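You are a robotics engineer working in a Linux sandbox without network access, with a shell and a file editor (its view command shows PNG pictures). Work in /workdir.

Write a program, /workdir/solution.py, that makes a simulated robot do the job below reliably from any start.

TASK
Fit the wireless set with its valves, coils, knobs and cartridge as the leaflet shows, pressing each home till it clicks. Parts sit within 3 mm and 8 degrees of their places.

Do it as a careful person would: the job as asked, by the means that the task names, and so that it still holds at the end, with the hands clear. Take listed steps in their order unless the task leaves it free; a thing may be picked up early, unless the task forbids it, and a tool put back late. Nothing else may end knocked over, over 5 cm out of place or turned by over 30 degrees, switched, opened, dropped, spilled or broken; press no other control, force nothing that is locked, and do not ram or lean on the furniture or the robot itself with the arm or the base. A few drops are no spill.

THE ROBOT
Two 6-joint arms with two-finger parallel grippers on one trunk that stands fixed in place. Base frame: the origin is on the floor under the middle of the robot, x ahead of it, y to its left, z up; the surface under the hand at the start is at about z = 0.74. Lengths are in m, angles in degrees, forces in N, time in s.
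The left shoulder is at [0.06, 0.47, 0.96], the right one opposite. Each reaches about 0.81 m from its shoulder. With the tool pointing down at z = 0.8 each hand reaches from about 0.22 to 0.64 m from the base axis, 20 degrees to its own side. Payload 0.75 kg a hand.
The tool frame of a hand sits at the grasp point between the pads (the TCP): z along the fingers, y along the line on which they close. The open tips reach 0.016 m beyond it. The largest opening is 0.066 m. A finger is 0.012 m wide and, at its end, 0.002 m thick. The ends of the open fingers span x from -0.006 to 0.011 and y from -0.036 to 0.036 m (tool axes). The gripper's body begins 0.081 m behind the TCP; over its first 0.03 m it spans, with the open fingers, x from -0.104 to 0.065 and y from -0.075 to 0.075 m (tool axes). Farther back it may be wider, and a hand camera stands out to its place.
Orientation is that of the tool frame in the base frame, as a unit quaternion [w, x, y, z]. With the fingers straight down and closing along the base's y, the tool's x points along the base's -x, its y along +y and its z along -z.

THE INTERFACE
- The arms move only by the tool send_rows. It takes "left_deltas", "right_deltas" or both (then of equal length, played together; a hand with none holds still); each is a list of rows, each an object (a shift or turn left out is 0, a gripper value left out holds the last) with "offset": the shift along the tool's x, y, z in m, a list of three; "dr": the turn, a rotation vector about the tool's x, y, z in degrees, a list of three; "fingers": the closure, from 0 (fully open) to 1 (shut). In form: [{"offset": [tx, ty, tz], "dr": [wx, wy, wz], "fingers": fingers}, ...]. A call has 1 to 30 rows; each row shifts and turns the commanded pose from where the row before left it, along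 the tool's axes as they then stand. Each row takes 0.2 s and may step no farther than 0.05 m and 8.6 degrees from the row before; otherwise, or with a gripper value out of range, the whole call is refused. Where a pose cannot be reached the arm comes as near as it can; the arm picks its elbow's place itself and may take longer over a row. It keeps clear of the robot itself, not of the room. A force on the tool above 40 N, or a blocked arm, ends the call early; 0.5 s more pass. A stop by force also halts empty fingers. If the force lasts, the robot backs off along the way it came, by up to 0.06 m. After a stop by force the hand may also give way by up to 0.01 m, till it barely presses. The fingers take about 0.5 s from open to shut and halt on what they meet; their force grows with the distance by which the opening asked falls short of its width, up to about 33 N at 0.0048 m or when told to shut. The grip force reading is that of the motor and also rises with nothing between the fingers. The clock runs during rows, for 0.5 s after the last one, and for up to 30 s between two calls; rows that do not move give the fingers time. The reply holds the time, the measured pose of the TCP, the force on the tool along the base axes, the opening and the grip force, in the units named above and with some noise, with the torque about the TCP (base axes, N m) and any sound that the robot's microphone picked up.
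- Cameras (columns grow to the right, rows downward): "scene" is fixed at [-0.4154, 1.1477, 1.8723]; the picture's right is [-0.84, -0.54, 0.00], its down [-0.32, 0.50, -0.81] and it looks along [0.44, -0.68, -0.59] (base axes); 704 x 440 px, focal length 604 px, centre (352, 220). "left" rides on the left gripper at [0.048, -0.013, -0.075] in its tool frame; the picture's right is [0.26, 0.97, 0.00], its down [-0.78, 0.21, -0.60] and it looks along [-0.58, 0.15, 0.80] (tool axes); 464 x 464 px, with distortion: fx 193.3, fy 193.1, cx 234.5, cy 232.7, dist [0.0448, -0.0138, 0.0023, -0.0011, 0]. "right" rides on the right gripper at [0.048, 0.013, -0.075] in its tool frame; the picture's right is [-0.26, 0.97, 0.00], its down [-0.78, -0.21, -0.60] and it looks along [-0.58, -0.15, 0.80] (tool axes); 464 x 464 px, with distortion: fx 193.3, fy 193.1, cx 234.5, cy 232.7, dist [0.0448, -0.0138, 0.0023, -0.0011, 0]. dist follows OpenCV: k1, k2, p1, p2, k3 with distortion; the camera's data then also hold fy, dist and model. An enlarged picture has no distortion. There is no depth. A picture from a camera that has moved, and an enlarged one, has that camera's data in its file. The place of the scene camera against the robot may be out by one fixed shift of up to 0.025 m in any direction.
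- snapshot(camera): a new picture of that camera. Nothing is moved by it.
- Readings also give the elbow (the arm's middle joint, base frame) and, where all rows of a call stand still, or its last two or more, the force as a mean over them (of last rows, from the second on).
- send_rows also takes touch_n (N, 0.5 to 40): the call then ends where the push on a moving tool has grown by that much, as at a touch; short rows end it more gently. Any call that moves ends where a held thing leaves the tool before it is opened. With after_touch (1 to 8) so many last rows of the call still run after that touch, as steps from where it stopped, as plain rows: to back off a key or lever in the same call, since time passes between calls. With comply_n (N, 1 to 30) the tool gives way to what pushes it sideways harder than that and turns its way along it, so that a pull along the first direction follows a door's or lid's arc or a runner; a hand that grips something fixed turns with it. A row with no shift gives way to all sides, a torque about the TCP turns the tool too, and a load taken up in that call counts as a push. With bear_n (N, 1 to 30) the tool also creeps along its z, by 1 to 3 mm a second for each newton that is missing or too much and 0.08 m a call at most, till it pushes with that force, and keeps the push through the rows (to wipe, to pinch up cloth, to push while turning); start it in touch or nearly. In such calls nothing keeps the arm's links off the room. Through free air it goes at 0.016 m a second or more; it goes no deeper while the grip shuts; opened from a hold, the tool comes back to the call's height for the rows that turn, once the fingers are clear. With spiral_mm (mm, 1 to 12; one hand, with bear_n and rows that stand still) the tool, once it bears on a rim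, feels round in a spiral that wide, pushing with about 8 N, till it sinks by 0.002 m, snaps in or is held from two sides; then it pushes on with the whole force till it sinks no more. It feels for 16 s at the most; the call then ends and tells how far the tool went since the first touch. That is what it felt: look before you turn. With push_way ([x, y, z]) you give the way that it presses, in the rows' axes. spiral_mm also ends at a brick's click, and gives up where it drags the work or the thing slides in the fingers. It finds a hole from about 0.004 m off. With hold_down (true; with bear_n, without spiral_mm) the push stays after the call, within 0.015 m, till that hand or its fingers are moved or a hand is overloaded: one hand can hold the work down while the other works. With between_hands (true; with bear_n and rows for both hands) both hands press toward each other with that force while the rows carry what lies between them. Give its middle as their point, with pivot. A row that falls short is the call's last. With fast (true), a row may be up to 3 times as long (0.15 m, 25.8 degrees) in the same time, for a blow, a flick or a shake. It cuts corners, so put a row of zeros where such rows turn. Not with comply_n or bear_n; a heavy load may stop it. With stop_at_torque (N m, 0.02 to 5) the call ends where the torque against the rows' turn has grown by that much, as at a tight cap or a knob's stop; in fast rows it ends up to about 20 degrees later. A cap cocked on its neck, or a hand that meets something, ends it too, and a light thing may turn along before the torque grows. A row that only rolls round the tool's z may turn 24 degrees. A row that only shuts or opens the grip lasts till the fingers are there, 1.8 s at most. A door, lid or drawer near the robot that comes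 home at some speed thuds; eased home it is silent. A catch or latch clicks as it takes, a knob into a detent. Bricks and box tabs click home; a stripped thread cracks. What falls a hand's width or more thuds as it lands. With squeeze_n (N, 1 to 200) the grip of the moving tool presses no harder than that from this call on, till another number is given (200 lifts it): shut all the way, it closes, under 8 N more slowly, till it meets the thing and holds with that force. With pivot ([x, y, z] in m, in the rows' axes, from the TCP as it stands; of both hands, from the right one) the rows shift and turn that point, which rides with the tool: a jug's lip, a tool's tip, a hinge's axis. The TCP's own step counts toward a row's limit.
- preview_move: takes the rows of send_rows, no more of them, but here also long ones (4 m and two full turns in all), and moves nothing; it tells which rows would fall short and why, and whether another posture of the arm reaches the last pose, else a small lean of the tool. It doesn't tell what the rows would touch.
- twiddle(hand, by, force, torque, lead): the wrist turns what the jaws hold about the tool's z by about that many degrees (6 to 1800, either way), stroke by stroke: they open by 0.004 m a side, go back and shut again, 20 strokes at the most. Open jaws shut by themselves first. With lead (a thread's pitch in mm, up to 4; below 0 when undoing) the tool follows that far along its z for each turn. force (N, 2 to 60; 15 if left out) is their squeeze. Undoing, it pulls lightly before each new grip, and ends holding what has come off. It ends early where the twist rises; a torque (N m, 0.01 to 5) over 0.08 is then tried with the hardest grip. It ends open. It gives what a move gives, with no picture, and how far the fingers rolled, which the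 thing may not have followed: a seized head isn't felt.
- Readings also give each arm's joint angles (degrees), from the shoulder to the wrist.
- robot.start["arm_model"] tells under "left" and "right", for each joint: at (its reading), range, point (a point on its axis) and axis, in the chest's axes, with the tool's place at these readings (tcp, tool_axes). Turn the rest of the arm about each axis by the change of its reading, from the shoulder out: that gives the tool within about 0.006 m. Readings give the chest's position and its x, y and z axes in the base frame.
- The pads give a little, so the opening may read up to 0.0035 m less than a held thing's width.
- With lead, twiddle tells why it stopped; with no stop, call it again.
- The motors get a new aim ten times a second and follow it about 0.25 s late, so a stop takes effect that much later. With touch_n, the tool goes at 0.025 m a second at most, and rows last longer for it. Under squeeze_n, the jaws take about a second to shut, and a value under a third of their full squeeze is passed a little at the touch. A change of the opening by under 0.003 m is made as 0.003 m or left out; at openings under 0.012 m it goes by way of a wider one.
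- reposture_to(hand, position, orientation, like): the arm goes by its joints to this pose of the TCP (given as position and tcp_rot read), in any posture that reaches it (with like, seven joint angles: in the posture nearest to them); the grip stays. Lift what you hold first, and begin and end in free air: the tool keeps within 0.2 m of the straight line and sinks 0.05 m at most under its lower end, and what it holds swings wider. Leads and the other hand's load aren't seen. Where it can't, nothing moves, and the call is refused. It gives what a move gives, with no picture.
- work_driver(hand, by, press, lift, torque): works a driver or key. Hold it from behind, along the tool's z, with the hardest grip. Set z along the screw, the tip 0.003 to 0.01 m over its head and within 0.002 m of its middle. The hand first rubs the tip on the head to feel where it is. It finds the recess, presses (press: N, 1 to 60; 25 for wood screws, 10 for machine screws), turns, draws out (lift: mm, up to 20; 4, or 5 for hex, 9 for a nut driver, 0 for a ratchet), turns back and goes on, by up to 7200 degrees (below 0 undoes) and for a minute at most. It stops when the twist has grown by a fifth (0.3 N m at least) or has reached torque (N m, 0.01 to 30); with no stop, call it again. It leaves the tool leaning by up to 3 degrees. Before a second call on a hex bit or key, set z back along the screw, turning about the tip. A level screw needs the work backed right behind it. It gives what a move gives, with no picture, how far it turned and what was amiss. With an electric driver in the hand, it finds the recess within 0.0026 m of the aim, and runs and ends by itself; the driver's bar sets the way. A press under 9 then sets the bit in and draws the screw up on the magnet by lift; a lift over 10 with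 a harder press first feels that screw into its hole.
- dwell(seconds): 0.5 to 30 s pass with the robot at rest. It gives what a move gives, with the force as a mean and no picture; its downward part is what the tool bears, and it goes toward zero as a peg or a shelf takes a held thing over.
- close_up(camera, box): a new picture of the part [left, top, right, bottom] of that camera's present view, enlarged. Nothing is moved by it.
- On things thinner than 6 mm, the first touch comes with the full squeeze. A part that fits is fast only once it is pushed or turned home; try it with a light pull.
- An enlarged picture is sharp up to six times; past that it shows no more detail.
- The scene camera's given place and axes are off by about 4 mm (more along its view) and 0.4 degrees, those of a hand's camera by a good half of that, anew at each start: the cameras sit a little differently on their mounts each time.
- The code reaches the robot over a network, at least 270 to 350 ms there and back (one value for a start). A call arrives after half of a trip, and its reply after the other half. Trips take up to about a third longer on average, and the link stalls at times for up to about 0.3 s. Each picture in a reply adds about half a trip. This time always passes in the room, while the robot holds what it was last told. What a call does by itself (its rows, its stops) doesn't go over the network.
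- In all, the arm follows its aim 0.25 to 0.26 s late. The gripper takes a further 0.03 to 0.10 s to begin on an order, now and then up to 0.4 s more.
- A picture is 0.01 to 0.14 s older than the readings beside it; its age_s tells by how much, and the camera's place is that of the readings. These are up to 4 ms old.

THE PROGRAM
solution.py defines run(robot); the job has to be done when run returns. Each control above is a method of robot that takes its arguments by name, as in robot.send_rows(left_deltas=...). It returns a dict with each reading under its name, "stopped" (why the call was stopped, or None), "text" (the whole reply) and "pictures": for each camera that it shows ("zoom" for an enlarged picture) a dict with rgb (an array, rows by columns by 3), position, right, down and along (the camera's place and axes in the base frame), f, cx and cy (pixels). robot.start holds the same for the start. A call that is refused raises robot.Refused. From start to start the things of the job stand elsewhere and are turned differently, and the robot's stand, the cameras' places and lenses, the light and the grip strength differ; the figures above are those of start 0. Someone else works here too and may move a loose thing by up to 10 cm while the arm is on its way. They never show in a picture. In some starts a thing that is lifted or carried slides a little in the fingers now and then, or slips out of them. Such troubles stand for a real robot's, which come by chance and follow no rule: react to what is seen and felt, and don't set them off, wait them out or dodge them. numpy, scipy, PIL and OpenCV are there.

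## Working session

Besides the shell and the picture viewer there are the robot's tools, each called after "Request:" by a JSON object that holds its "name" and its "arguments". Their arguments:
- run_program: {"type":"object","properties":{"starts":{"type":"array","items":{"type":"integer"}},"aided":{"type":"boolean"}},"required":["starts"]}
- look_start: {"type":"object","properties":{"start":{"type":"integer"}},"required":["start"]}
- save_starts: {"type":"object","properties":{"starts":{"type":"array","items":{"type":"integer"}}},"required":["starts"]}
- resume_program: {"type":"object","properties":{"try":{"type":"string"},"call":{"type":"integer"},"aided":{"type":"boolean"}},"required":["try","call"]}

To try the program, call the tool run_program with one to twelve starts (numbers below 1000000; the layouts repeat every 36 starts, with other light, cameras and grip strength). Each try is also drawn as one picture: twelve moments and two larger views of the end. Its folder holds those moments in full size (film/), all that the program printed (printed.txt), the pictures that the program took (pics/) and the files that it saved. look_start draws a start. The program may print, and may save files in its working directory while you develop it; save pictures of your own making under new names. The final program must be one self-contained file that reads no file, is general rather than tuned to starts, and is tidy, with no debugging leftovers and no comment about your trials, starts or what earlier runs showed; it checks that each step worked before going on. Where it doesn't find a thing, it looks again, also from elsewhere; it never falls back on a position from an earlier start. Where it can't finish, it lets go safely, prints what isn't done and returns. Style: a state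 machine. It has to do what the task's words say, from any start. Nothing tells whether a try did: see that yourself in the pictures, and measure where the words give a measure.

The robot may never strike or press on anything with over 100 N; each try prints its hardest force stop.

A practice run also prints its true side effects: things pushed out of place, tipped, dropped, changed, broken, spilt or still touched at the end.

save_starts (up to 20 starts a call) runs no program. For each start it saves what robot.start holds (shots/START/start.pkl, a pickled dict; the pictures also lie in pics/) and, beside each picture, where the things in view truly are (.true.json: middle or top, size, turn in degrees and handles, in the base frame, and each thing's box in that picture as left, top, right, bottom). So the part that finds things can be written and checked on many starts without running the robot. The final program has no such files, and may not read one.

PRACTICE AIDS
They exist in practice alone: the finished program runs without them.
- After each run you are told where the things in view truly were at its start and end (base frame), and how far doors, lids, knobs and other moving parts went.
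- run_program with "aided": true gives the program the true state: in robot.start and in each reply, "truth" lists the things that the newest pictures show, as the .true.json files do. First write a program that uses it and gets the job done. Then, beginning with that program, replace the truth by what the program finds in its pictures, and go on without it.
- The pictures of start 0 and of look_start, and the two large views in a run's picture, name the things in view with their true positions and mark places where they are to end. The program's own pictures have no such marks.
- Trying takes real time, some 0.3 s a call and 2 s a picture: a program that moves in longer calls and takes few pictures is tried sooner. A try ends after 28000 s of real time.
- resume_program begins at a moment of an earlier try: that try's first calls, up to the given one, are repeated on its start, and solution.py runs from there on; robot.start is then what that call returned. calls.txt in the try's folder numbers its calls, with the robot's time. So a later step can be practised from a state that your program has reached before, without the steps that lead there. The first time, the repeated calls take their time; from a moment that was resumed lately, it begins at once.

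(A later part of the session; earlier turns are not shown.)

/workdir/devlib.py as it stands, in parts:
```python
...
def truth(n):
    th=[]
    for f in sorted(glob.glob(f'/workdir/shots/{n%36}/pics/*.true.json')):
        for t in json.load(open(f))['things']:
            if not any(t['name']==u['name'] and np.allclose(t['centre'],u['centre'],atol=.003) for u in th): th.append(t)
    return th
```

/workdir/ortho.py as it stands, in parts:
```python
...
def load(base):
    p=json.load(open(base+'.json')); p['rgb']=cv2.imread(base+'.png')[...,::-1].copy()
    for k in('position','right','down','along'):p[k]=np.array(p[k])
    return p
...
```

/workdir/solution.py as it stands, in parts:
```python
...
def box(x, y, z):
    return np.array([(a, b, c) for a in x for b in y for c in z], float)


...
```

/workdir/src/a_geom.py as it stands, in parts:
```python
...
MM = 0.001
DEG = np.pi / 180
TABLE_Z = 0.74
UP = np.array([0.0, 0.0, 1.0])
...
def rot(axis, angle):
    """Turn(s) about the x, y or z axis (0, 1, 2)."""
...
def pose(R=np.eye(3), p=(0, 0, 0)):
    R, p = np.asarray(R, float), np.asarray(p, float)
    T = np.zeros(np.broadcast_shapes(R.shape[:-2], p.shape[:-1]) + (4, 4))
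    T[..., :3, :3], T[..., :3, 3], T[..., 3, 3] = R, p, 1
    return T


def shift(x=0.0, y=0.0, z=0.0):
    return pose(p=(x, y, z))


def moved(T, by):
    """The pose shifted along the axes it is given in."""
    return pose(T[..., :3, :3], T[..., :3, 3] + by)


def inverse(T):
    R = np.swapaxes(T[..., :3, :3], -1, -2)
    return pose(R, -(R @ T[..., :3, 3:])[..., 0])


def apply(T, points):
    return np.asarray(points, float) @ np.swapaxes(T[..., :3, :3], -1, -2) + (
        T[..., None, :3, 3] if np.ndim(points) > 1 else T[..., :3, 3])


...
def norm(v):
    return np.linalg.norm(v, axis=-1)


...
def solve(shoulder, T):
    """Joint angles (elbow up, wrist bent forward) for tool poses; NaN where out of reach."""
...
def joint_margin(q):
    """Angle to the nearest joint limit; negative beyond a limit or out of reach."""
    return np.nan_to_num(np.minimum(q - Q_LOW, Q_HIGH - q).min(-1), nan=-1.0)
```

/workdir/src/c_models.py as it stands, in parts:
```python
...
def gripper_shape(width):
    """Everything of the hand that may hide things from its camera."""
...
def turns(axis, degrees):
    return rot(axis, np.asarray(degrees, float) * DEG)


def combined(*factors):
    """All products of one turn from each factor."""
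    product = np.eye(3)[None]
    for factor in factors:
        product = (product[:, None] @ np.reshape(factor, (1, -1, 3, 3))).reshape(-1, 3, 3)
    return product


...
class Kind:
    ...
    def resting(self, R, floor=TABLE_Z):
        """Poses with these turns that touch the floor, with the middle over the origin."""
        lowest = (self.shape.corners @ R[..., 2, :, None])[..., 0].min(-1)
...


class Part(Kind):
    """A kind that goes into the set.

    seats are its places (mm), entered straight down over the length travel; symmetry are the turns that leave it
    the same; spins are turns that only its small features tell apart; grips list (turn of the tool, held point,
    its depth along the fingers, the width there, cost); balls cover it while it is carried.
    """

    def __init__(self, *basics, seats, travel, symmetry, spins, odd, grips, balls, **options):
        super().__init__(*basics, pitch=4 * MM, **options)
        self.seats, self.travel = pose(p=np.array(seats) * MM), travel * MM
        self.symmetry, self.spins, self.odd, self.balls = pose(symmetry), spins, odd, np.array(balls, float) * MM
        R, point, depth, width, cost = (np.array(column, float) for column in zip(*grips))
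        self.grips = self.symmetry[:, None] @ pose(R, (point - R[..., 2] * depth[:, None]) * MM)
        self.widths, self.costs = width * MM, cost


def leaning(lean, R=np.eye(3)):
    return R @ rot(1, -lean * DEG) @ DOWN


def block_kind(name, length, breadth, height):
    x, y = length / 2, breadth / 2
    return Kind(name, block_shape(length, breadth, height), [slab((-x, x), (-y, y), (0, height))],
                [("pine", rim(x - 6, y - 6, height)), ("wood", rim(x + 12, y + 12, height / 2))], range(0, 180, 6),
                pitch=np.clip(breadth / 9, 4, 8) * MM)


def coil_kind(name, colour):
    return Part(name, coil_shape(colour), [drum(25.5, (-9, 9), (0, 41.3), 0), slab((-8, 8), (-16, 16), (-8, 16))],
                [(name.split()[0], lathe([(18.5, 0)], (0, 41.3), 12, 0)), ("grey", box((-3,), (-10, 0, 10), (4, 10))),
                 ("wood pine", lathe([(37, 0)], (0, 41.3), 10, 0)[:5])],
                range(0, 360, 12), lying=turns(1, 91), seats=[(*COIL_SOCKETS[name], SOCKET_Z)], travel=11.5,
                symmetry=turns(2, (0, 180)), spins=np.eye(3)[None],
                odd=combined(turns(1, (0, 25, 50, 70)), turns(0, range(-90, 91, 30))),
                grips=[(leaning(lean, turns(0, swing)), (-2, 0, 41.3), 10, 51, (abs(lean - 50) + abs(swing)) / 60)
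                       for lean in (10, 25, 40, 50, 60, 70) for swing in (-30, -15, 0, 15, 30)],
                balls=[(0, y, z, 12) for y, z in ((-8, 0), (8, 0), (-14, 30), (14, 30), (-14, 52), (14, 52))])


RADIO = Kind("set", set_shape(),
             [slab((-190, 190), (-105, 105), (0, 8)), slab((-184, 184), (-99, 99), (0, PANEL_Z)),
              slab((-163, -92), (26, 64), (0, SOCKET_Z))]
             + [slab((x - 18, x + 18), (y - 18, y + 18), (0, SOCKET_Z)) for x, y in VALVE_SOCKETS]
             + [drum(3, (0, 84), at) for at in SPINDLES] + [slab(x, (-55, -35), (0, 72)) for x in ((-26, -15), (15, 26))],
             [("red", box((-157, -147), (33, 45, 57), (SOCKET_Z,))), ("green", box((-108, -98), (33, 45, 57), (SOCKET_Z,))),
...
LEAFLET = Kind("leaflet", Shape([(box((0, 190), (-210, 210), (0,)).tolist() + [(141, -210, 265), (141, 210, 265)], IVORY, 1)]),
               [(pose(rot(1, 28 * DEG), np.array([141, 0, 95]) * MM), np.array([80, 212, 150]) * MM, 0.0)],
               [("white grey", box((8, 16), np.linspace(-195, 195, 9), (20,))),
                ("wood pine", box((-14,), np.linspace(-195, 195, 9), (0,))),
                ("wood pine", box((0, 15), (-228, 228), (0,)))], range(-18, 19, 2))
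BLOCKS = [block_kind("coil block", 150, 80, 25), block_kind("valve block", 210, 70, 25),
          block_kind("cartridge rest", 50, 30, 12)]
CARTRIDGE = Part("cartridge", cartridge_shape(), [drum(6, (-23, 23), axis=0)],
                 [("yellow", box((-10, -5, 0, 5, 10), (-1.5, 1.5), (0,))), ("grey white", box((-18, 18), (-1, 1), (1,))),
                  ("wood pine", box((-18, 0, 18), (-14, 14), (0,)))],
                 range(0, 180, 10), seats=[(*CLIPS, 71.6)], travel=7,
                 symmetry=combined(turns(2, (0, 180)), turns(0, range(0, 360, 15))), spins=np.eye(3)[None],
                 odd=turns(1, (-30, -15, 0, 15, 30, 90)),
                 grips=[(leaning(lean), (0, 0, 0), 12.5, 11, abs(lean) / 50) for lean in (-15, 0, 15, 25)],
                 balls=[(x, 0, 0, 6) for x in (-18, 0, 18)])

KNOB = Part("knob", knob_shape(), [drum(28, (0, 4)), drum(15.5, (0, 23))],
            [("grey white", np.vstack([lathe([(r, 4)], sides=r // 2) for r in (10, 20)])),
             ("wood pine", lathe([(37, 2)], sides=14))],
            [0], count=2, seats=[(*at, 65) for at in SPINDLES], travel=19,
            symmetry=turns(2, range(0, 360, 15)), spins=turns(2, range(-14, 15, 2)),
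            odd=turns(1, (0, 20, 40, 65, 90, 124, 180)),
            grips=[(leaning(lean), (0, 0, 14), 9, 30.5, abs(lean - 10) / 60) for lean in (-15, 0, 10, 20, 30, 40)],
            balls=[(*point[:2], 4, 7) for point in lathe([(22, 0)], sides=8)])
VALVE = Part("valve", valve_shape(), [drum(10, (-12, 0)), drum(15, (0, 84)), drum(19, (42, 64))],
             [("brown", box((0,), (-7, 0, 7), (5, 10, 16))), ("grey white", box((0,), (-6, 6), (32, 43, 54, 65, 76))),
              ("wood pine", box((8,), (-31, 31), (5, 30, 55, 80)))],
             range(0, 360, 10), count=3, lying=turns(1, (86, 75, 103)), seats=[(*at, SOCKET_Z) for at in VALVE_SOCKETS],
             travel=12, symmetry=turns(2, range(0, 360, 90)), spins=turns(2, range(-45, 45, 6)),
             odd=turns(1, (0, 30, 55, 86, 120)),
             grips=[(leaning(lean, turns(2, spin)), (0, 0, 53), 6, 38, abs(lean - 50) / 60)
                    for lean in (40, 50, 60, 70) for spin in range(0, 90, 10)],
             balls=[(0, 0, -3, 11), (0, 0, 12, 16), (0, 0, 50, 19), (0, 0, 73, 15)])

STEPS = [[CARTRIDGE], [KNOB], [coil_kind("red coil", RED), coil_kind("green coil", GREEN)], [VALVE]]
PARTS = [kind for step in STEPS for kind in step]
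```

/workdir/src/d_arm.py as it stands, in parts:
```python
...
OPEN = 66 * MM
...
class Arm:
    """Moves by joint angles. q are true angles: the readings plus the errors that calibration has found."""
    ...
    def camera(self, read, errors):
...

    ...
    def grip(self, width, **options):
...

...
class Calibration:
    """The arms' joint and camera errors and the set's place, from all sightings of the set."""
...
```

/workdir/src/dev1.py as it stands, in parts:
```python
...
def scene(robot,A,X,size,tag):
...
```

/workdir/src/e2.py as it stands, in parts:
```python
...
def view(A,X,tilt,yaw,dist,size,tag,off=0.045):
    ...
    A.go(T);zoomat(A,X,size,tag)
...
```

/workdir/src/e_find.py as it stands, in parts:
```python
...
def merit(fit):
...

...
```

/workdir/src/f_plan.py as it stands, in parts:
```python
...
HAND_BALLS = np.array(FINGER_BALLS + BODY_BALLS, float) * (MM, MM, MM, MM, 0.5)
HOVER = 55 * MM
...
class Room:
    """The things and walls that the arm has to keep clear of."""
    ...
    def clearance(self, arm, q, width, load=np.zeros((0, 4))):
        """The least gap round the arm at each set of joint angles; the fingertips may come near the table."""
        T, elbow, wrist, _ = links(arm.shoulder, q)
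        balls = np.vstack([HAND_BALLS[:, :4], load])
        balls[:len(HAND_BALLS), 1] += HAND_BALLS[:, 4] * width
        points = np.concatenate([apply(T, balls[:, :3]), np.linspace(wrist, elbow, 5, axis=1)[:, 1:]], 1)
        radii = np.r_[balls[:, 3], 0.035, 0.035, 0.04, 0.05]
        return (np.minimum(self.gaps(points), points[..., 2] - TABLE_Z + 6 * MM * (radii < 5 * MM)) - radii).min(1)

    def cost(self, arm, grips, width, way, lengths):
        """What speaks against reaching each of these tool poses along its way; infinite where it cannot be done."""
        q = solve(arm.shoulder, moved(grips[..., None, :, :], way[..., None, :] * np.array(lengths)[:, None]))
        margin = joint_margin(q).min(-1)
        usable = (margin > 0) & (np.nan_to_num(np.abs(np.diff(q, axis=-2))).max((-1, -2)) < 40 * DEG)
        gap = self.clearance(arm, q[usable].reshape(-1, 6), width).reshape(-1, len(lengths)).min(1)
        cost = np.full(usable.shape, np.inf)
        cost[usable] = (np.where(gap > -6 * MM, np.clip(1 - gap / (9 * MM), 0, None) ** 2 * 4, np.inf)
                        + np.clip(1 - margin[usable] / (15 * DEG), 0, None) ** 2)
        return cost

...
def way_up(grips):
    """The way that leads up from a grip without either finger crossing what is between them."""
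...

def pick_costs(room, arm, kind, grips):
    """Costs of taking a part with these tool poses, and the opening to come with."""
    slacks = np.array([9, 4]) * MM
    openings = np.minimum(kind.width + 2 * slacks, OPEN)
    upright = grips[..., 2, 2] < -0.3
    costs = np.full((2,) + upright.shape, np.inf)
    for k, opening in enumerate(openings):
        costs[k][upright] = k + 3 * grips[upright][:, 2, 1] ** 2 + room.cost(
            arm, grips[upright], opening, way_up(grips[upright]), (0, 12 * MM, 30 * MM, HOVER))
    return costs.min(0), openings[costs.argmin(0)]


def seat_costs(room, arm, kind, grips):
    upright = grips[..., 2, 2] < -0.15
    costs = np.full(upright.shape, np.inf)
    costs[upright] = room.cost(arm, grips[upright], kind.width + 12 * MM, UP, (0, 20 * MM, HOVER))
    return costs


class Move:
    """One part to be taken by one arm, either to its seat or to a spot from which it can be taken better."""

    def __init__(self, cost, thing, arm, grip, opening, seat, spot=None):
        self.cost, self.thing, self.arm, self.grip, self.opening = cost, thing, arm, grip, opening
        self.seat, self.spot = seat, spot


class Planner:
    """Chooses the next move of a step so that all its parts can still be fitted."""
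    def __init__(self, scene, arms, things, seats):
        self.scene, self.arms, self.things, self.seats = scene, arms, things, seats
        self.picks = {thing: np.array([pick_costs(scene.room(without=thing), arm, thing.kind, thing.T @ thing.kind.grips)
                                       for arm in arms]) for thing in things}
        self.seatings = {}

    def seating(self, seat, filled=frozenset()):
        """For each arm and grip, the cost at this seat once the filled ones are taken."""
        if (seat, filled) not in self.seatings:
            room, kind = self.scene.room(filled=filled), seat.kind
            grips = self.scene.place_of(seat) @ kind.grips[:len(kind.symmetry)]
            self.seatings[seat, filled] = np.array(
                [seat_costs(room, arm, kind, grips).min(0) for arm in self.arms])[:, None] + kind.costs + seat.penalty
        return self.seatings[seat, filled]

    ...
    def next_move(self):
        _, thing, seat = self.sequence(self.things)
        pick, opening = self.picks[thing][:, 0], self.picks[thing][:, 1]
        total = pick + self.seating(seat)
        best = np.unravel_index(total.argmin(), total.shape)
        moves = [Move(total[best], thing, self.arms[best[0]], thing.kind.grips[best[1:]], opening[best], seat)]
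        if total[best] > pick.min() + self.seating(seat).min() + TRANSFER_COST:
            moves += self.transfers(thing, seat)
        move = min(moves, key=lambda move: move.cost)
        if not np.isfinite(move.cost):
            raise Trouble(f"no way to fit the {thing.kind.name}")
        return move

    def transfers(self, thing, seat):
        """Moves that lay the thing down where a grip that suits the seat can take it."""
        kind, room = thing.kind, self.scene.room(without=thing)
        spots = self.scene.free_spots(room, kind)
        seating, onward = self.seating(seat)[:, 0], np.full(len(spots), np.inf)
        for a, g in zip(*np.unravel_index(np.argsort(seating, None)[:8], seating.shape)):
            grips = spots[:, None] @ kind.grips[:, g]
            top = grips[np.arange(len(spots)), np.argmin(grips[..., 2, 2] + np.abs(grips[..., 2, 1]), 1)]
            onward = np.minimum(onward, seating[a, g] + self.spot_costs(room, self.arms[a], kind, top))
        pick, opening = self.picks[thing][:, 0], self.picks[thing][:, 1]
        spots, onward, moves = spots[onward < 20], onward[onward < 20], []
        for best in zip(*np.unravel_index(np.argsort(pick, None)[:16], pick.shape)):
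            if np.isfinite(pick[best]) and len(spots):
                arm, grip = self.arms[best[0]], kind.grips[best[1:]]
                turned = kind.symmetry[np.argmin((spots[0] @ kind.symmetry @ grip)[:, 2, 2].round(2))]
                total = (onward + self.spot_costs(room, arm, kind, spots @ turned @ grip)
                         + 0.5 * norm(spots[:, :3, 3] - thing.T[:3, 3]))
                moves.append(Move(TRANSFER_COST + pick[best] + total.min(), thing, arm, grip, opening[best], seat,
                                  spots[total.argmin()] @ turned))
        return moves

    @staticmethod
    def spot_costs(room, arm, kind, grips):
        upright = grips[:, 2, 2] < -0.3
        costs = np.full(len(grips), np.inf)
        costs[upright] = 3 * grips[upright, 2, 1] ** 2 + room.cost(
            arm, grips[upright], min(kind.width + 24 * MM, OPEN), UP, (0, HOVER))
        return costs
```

View /workdir/v/m.png

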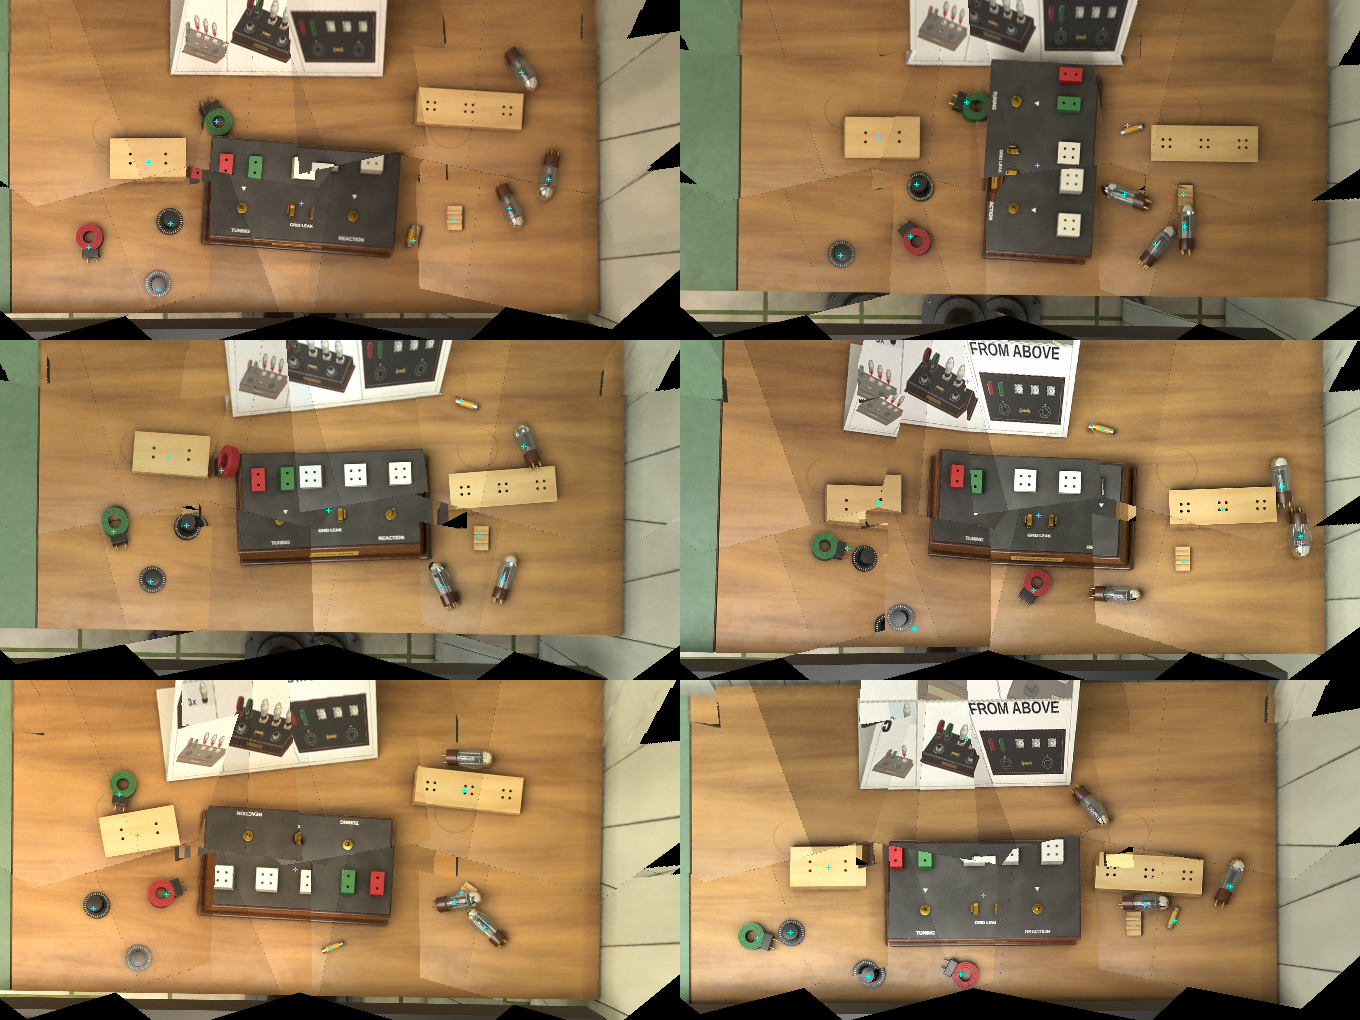

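```bash
cd /workdir && python3 - <<'EOF'
import re
s=open('src/c_models.py').read()
s=s.replace('''grips list (turn of the tool, held point,
    its depth along the fingers, the width there, cost); balls cover it while it is carried.''','''grips list (turn of the tool, held point,
    its depth along the fingers, cost) across width; balls cover it while it is carried.''')
s=s.replace("odd, grips, balls, **options","odd, width, grips, balls, **options")
s=s.replace("R, point, depth, width, cost = (","R, point, depth, cost = (").replace("self.widths, self.costs = width * MM, cost","self.width, self.costs = width * MM, cost")
s=s.replace("                grips=[(leaning(lean, turns(0, swing)), (-2, 0, 41.3), 10, 51,","                width=51, grips=[(leaning(lean, turns(0, swing)), (-2, 0, 41.3), 10,")
s=s.replace("grips=[(leaning(lean), (0, 0, 0), 12.5, 11,","width=11, grips=[(leaning(lean), (0, 0, 0), 12.5,")
s=s.replace("grips=[(leaning(lean), (0, 0, 14), 9, 30.5,","width=30.5, grips=[(leaning(lean), (0, 0, 14), 9,")
s=s.replace("grips=[(leaning(lean, turns(2, spin)), (0, 0, 53), 6, 38,","width=38, grips=[(leaning(lean, turns(2, spin)), (0, 0, 53), 6,")
s=s.replace("lying=turns(1, (86, 75, 103))","lying=combined(turns(1, 86), turns(2, (0, 30, 60)))")
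s=s.replace("for lean in (40, 50, 60, 70) for spin","for lean in (40, 50, 60, 70, 80) for spin").replace("for lean in (10, 25, 40, 50, 60, 70) for swing","for lean in (10, 25, 40, 50, 60, 70, 80) for swing")
open('src/c_models.py','w').write(s+"\n")
EOF
cat > src/e_scene.py <<'EOF'


# ---------------------------------------------------------------- what is where

class Thing:
    """Its pose is kept against what it was seen from or is fixed to, so that it gains from later calibration."""

    def __init__(self, kind):
        self.kind, self.range, self.merit, self.seat = kind, np.inf, 0.0, None

    def fix(self, base, T):
        self.base, self.local = base, inverse(base()) @ T

    def sighted(self, view, fit):
        self.fix(lambda: view.arm.camera(view.read, view.arm.errors), fit.T)
        self.range, self.merit = norm(self.middle - view.T[:3, 3]), merit(fit)

    @property
    def T(self):
        return self.base() @ self.local

    @property
    def middle(self):
        return apply(self.T, self.kind.middle)


class Seat:
    """A place in the set for one part."""

    def __init__(self, kind, local):
        self.kind, self.local, self.thing, self.penalty = kind, local, None, 0.0


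class Scene:
    """The set, the table's bounds (near, far, right, left) and the things found so far."""

    def __init__(self, arms):
        self.calibration, self.things = Calibration(arms), []
        self.seats = [Seat(kind, local) for kind in PARTS for local in kind.seats]
        self.bounds = np.array([0.17, 0.83, -0.75, 0.5])

    def place_of(self, seat):
        return self.calibration.T @ seat.local

    def loose(self, kind):
        return [thing for thing in self.things if thing.kind is kind and thing.seat is None]

    def bodies(self, without=None):
        return ([(RADIO, self.calibration.T)] if self.calibration.places else []) + [
            (thing.kind, thing.T) for thing in self.things if thing is not without]

    def room(self, without=None, filled=()):
        return Room(self.bodies(without) + [(seat.kind, self.place_of(seat)) for seat in filled], self.bounds)

    def others(self, view, without=()):
        """The shapes that may hide something in this view or lie behind it."""
        return [(gripper_shape(view.width), view.T @ inverse(view.arm.mount))] + [
            (kind.shape, T) for kind, T in self.bodies() if not any(T is not None and kind is k for k in without)]

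    def free_spots(self, room, kind):
        """Resting poses for a part, well clear of everything."""
        x0, x1, y0, y1 = self.bounds + np.array([1, -1, 1, -1]) * (kind.size / 2 + 15 * MM)
        points = box(np.arange(x0, min(x1, 0.62), 0.02), np.arange(y0, y1, 0.02), (TABLE_Z + 0.01,))
        gaps, spots = room.gaps(points) - kind.size / 2, []
        while len(points) and gaps.max() > 12 * MM and len(spots) < 50:
            spots.append(points[np.argmax(np.minimum(gaps, 0.05) - 0.1 * np.abs(points[:, 1]))] * (1, 1, 0))
            apart = norm(points[:, :2] - spots[-1][:2]) > 0.03 + 0.1 * abs(spots[-1][1])
            points, gaps = points[apart], gaps[apart]
        rests = kind.resting(combined(turns(2, range(0, 360, 30 if len(kind.headings) > 1 else 60)), kind.lying))
        return moved(rests, np.reshape(spots, (-1, 1, 3))).reshape(-1, 4, 4)
EOF
cat > plantest.py <<'EOF'
from devlib import *
import time
NM={'radio valve':VALVE,'tuning knob':KNOB,'yellow cartridge':CARTRIDGE,**{k.name:k for k in PARTS+BLOCKS}}
def world(n,rng):
    class Rb: start=pickle.load(open(f'shots/{n%36}/start.pkl','rb'))
    arms=[Arm(Rb,s) for s in('left','right')];sc=Scene(arms);sc.bounds=np.array([.2,.85,-.7,.48]);TR=truth(n)
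    def add(kind,T): t=Thing(kind);t.fix(lambda:np.eye(4),T);sc.things.append(t)
    for t in TR:
        c=np.array(t['centre'])
        if t['name']=='wireless set': sc.calibration.places=[np.r_[c[:2],t['yaw']*DEG]]
        elif 'leaflet' in t['name']: add(LEAFLET,pose(rot(2,(t['yaw']+90)*DEG),[c[0],c[1],.74])@shift(-.096))
        elif t['name'] in NM and NM[t['name']] in BLOCKS: add(NM[t['name']],pose(rot(2,(t['yaw']+(90 if 'rest' in t['name'] else 0))*DEG),[c[0],c[1],.74]))
    for t in TR:
        k=NM.get(t['name']);c=np.array(t['centre'])
        if k in PARTS:
            room=sc.room();best=None
            for _ in range(20):
                h=(t['yaw']*DEG if k is not VALVE else rng.uniform(0,7));T=moved(k.resting(rot(2,h)@k.lying[0]@(rot(2,rng.uniform(0,7)) if k is VALVE else np.eye(3))),c*(1,1,0))
                g=room.gaps(apply(T,k.shape.corners)).min()
                if best is None or g>best[0]: best=(g,T)
                if g>0: break
            add(k,best[1]);sc.bounds[2]=min(sc.bounds[2],apply(best[1],k.shape.corners)[:,1].min()-.01)
    return arms,sc
if __name__=='__main__':
  rng=np.random.default_rng(0)
  for n in map(int,sys.argv[1:]) if len(sys.argv)>1 else range(36):
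    arms,sc=world(n,rng);o=[];t0=time.time()
    for step in STEPS:
        for _ in range(10):
            things=[t for k in step for t in sc.loose(k)];seats=[s for s in sc.seats if s.kind in step and not s.thing]
            if not things or not seats: break
            try: m=Planner(sc,arms,things,seats).next_move()
            except Trouble as e: o.append('FAIL '+str(e));break
            lean=np.arccos(-m.grip[2,2])/DEG
            o.append('%s%s%s%d:%.1f'%('>' if m.spot is not None else '',m.thing.kind.name[0].upper(),m.arm.side[0],round(lean),m.cost))
            if m.spot is not None: m.thing.fix(lambda:np.eye(4),m.spot)
            else: m.thing.fix(lambda:np.eye(4),sc.place_of(m.seat));m.thing.seat=m.seat;m.seat.thing=m.thing
    print(n,*o,'%.0fs'%(time.time()-t0))
EOF
sed -i 's/\[a-h\]_/[a-h]_/' devlib.py; python3 plantest.py
```

```text
0 Cr0:1.5 Kl10:0.0 Kl40:0.5 Gl80:1.5 Rl50:0.0 Vr50:0.0 Vr50:0.1 Vr60:0.7 1s
1 Cr0:0.4 Kl10:0.0 Kl40:0.7 Gl81:2.1 FAIL no way to fit the red coil Vr50:0.0 Vr60:0.2 Vr50:0.2 1s
2 Cr0:0.4 Kl30:0.3 Kr40:0.7 Rr50:0.0 FAIL no way to fit the green coil Vr50:0.0 Vr60:0.2 Vr60:0.2 1s
3 Cr0:0.4 Kl10:0.0 Kr20:0.2 Gl60:0.3 Rl50:0.0 Vr50:0.0 Vr70:0.3 Vr80:1.4 1s
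4 Cr0:0.4 Kl20:0.2 >Kl30:4.0 Kr30:1.1 Gr70:1.6 Rl60:1.2 Vr50:0.0 Vr50:0.1 Vr50:0.0 1s
5 Cr0:0.4 Kl10:0.0 Kl40:0.6 >Rl70:3.0 Rr60:0.9 >Gl81:3.0 Gr60:0.9 Vr50:0.1 Vr80:3.7 Vr70:11.6 2s
6 Cr15:1.2 Kl10:0.0 Kl20:0.4 Rl50:0.0 FAIL no way to fit the green coil Vr50:0.0 Vr60:0.4 >Vr80:6.6 Vr60:0.8 2s
7 Cr0:0.4 Kl10:0.0 Kl40:0.5 Rl50:0.1 >Gl81:11.0 Gl50:0.0 Vr60:0.2 Vr60:0.2 FAIL no way to fit the valve 1s
8 Cr0:0.5 Kl10:0.0 Kl40:0.7 Rl56:0.5 FAIL no way to fit the green coil Vr60:0.5 Vr60:0.2 Vr80:0.8 1s
9 Cr15:1.5 Kr10:0.0 FAIL no way to fit the knob Gl60:0.2 Rl50:0.0 Vr80:2.6 Vr60:1.2 FAIL no way to fit the valve 1s
10 Cr0:0.4 Kl10:0.0 Kr20:1.0 Rl80:1.3 FAIL no way to fit the green coil Vr80:0.7 Vr50:0.7 Vr80:3.0 1s
11 Cr0:0.5 Kl20:0.2 Kr30:0.4 Rl73:1.0 Gl56:3.8 Vr50:0.0 Vr50:0.1 Vr60:2.1 1s
12 Cr21:3.3 Kl10:0.0 >Kl10:2.1 Kr10:0.0 Gl50:0.1 Rl80:1.6 Vr50:0.0 Vr50:0.0 Vr60:1.5 1s
13 Cr0:0.4 Kl10:0.0 Kl40:0.9 Gl80:2.8 Rl60:0.2 Vr80:0.6 Vr50:6.4 Vr70:1.8 1s
14 Cr0:0.5 Kl10:0.0 Kl40:1.1 Gl50:0.0 Rl52:0.3 Vr70:0.3 Vr80:0.6 Vr50:6.3 1s
15 Cr15:3.0 Kl10:0.0 Kl30:0.4 >Rl80:3.7 Rr70:1.6 FAIL no way to fit the green coil Vr80:1.1 Vr70:2.6 FAIL no way to fit the valve 1s
16 Cr0:0.4 Kl10:0.0 Kl40:0.6 >Rl81:14.0 Rl50:0.0 FAIL no way to fit the green coil Vr70:0.8 Vr80:0.8 Vr50:5.7 1s
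17 Cr15:1.8 Kr10:0.1 Kl20:0.2 Gl60:1.0 >Rr81:8.7 Rr50:0.0 Vr80:1.0 Vr60:4.9 Vr70:8.1 1s
18 Cr0:0.6 Kl10:0.0 Kl40:0.6 Gl80:0.6 >Rr81:6.2 Rr50:0.0 Vr50:0.0 Vr70:10.2 Vr80:10.6 1s
19 Cr0:0.4 Kl10:0.0 Kl40:0.7 Rl50:0.0 FAIL no way to fit the green coil Vr80:1.1 Vr50:0.0 Vr70:1.3 1s
20 Cr0:0.9 Kl10:0.0 Kr20:0.8 Gl80:3.1 FAIL no way to fit the red coil Vr50:0.1 Vr70:0.7 Vr80:1.4 1s
21 Cr25:1.8 Kl20:0.2 FAIL no way to fit the knob Rl64:1.5 Gl52:0.8 Vr50:0.0 Vr60:0.2 Vr40:1.6 1s
22 Cr15:1.6 Kl20:0.3 >Kl0:2.3 Kr20:0.2 Gl50:0.0 Rl50:0.0 Vr50:0.0 Vr50:0.1 >Vr80:3.3 Vr50:0.1 2s
23 Cr15:1.3 Kl20:0.2 >Kl0:2.1 Kr10:0.0 >Gl81:2.4 Gl52:0.3 >Rl80:2.3 Rr60:0.2 Vr70:0.4 Vr50:0.0 FAIL no way to fit the valve 2s
24 Cr15:1.2 Kl10:0.0 >Kl0:2.2 Kr10:0.0 Rl52:0.4 FAIL no way to fit the green coil Vr80:1.5 Vr70:1.2 Vr80:12.4 1s
25 Cr0:0.4 Kl30:0.5 Kr40:0.9 Gl50:0.0 FAIL no way to fit the red coil Vr50:0.1 Vr80:0.6 Vr80:0.9 1s
26 Cr15:1.5 Kl10:0.0 >Kl0:2.1 Kr10:0.0 Rl56:0.5 FAIL no way to fit the green coil Vr70:0.6 Vr50:0.0 Vr80:2.1 1s
27 Cr15:2.6 Kl10:0.0 Kl40:0.5 Gl50:0.0 Rl73:9.9 Vr50:0.1 Vr50:0.3 Vr40:5.4 1s
28 Cr0:0.4 Kl20:0.2 Kr40:0.7 Rl71:0.8 FAIL no way to fit the green coil Vr50:0.0 Vr50:0.0 Vr70:0.4 1s
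29 Cr0:0.4 Kr20:0.3 Kl30:0.4 Gl73:1.7 FAIL no way to fit the red coil Vr50:0.2 Vr60:0.3 Vr80:4.0 1s
30 Cr0:0.4 Kl10:0.0 Kr10:0.0 Gl50:0.0 >Rl81:7.0 Rl50:0.0 Vr50:0.0 Vr50:0.0 Vr70:0.5 1s
31 Cr15:1.2 Kl10:0.0 Kl40:0.5 Gl50:0.0 Rl50:0.0 Vr40:3.1 Vr80:5.4 Vr60:3.2 1s
32 Cr0:0.4 Kl10:0.0 FAIL no way to fit the knob Gl52:0.3 Rl50:0.2 Vr70:0.7 FAIL no way to fit the valve 1s
33 Cr0:0.4 Kl10:0.0 Kl40:0.5 Gl52:0.4 Rl61:0.5 Vr60:1.3 Vr60:1.8 Vr40:2.1 1s
34 Cr0:0.9 Kl10:0.0 >Kl10:2.5 Kr20:0.2 Gl50:0.0 Rl50:0.0 Vr70:0.8 Vr50:0.2 Vr70:2.1 1s
35 Cr0:0.6 Kl10:0.0 Kr40:0.7 Gl56:1.0 Rr71:2.6 Vr50:0.2 Vr70:0.4 Vr60:6.3 1s
```

```bash
cd /workdir && python3 - <<'EOF'
s=open('src/c_models.py').read()
s=s.replace('''grips list (turn of the tool, held point,
    its depth along the fingers, cost) across width; balls cover it while it is carried.''','''grips list (turn of the tool, held point,
    its depth along the fingers, the width there, cost at the seat); balls cover it while it is carried.''')
s=s.replace("odd, width, grips, balls, **options","odd, grips, balls, **options")
s=s.replace("R, point, depth, cost = (","R, point, depth, width, cost = (").replace("self.width, self.costs = width * MM, cost","self.widths, self.costs = width * MM, cost")
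s=s.replace('''width=51, grips=[(leaning(lean, turns(0, swing)), (-2, 0, 41.3), 10, (abs(lean - 50) + abs(swing)) / 60)
                       for lean in (10, 25, 40, 50, 60, 70, 80) for swing in (-30, -15, 0, 15, 30)],''',
'''grips=[(leaning(lean, turns(0, swing)), (-2, 0, 41.3), 10, 51, (abs(lean - 50) + abs(swing)) / 60)
                       for lean in (10, 25, 40, 50, 60, 70, 80) for swing in (-30, -15, 0, 15, 30)]
                + [(R, (-2, 0, 41.3), 10, 51, np.inf) for swing in (-35, 0, 35) for R in carrying(turns(0, swing))]
                + [(R, (-1, 0, 8), 10, 32, np.inf) for R in carrying()],''')
s=s.replace("width=11, grips=[(leaning(lean), (0, 0, 0), 12.5, abs(lean) / 50) for lean in (-15, 0, 15, 25)],",
"grips=[(leaning(lean), (0, 0, 0), 12.5, 11, abs(lean) / 50) for lean in (-15, 0, 15, 25)]\n                 + [(leaning(lean), (0, 0, 0), 14, 11, np.inf) for lean in (-30, 40)],")
s=s.replace("width=30.5, grips=[(leaning(lean), (0, 0, 14), 9, abs(lean - 10) / 60) for lean in (-15, 0, 10, 20, 30, 40)],",
"grips=[(leaning(lean), (0, 0, 14), 9, 30.5, abs(lean - 10) / 60) for lean in range(-20, 51, 10)],")
s=s.replace('''width=38, grips=[(leaning(lean, turns(2, spin)), (0, 0, 53), 6, abs(lean - 50) / 60)
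                    for lean in (40, 50, 60, 70, 80) for spin in range(0, 90, 10)],''',
'''grips=[(leaning(lean, turns(2, spin)), (0, 0, 53), 6, 38, abs(lean - 50) / 60)
                    for lean in (40, 50, 60, 70, 80) for spin in range(0, 90, 10)]
             + [(R, (0, 0, z), 8, width, np.inf) for z, width in ((53, 38), (12, 30))
                for spin in range(0, 90, 15) for R in carrying(turns(2, spin))],''')
s=s.replace('''def block_kind(''','''def carrying(R=np.eye(3)):
    """Turns of the tool over a part that lies on its side, with the camera at either end."""
    return [leaning(lean, R) @ rot(2, half_turn) for lean in (50, 70, 90, 110, 130) for half_turn in (0, np.pi)]


def block_kind(''')
open('src/c_models.py','w').write(s)
s=open('src/f_plan.py').read()
s=s.replace('''        balls[:len(HAND_BALLS), 1] += HAND_BALLS[:, 4] * width
        points = np.concatenate([apply(T, balls[:, :3]), np.linspace(wrist, elbow, 5, axis=1)[:, 1:]], 1)
''','''        points = np.concatenate([apply(T, balls[:, :3]), np.linspace(wrist, elbow, 5, axis=1)[:, 1:]], 1)
        points[:, :len(HAND_BALLS)] += HAND_BALLS[:, 4:] * (T[:, :3, 1] * np.reshape(width, (-1, 1)))[:, None]
''')
s=s.replace('''    def cost(self, arm, grips, width, way, lengths):
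        """What speaks against reaching each of these tool poses along its way; infinite where it cannot be done."""
        q = solve(arm.shoulder, moved(grips[..., None, :, :], way[..., None, :] * np.array(lengths)[:, None]))
        margin = joint_margin(q).min(-1)
        usable = (margin > 0) & (np.nan_to_num(np.abs(np.diff(q, axis=-2))).max((-1, -2)) < 40 * DEG)
        gap = self.clearance(arm, q[usable].reshape(-1, 6), width).reshape(-1, len(lengths)).min(1)
''','''    def cost(self, arm, grips, width, way, lengths):
        """What speaks against reaching each of these tool poses along its way; infinite where it cannot be done."""
        q = solve(arm.shoulder, moved(grips[..., None, :, :], way[..., None, :] * np.array(lengths)[:, None]))
        margin = joint_margin(q).min(-1)
        usable = ((margin > 0) & (grips[..., 2, 2] < -0.15)
                  & (np.nan_to_num(np.abs(np.diff(q, axis=-2))).max((-1, -2)) < 40 * DEG))
        width = np.repeat(np.broadcast_to(np.minimum(width, OPEN), usable.shape)[usable], len(lengths))
        gap = self.clearance(arm, q[usable].reshape(-1, 6), width).reshape(-1, len(lengths)).min(1)
''')
a=s.index("def pick_costs");b=s.index("class Move")
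s=s[:a]+'''def pick_costs(room, arm, thing):
    """For each grip, the cost of taking the thing so, and the opening to come with."""
    grips, widths = thing.T @ thing.kind.grips, thing.kind.widths
    roomy, tight = (room.cost(arm, grips, widths + 2 * slack, way_up(grips), (0, 12 * MM, 30 * MM, HOVER))
                    for slack in (9 * MM, 4 * MM))
    return (np.minimum(roomy, tight + 1) + 3 * grips[..., 2, 1] ** 2,
            np.minimum(widths + 2 * np.where(roomy <= tight + 1, 9 * MM, 4 * MM), OPEN))


def spot_costs(room, arm, grips, width):
    """The cost of taking or leaving a part with these tool poses."""
    return room.cost(arm, grips, width + 20 * MM, way_up(grips), (0, HOVER)) + 3 * grips[..., 2, 1] ** 2


def seat_costs(room, arm, grips, width):
    return room.cost(arm, grips, width + 12 * MM, UP, (0, 20 * MM, HOVER))


'''+s[b:]
s=s.replace('''np.array([pick_costs(scene.room(without=thing), arm, thing.kind, thing.T @ thing.kind.grips)
                                       for arm in arms]) for thing in things}''','''np.array([pick_costs(scene.room(without=thing), arm, thing) for arm in arms])
                      for thing in things}''')
s=s.replace("kind.grips[:len(kind.symmetry)]","kind.grips").replace("seat_costs(room, arm, kind, grips)","seat_costs(room, arm, grips, kind.widths)")
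s=s.replace("self.spot_costs(room, self.arms[a], kind, top)","spot_costs(room, self.arms[a], top, kind.widths[g])")
s=s.replace("self.spot_costs(room, arm, kind, spots @ turned @ grip)","spot_costs(room, arm, spots @ turned @ grip, kind.widths[best[2]])")
s=s[:s.index("\n    @staticmethod\n    def spot_costs")]
s=s.replace('''    def __init__(self, cost, thing, arm, grip, opening, seat, spot=None):
        self.cost, self.thing, self.arm, self.grip, self.opening = cost, thing, arm, grip, opening
        self.seat, self.spot = seat, spot
''','''    def __init__(self, cost, thing, arm, index, opening, seat, spot=None):
        self.cost, self.thing, self.arm, self.opening, self.seat, self.spot = cost, thing, arm, opening, seat, spot
        self.grip, self.width = thing.kind.grips[index], thing.kind.widths[index[1]]
''').replace("thing.kind.grips[best[1:]], opening[best], seat)]","best[1:], opening[best], seat)]").replace("thing, arm, grip, opening[best], seat,\n","thing, arm, best[1:], opening[best], seat,\n")
open('src/f_plan.py','w').write(s)
EOF
python3 plantest.py | python3 -c "
import sys,re
for l in sys.stdin:
    w=l.split();o=[x for x in w[1:-1] if ':' not in x or float(x.split(':')[1])>3 ]
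    print(w[0],l.count('>'),*o)"
```

```text
0 0
1 2 >Rl106:11.2
2 0 FAIL no way to fit the green coil
3 0
4 0
5 3 Vr80:3.7 >Vr70:8.5
6 2 >Gl106:10.5 >Vr110:3.6
7 1 >Gl90:9.8 FAIL no way to fit the valve
8 0 FAIL no way to fit the green coil
9 2 FAIL no way to fit the knob
10 2 >Gl90:3.4
11 0 Gl56:3.8
12 1 Cr21:3.3
13 1
14 0 Vr50:6.3
15 4 >Rl80:3.7 >Gl106:8.7
16 3 >Rl110:4.0 >Vr110:3.8
17 2 Vr60:4.9 >Vr110:6.5
18 3
19 1 >Gl90:5.5
20 2 >Rl130:3.5
21 1 >Kl50:5.3
22 2
23 4
24 2 >Vr110:6.6
25 0 FAIL no way to fit the red coil
26 2
27 1 >Rl90:3.8 Vr40:5.4
28 1
29 1 FAIL no way to fit the red coil
30 1
31 3 >Vr70:3.3
32 2 FAIL no way to fit the knob >Vr110:4.7
33 0
34 1
35 2
```

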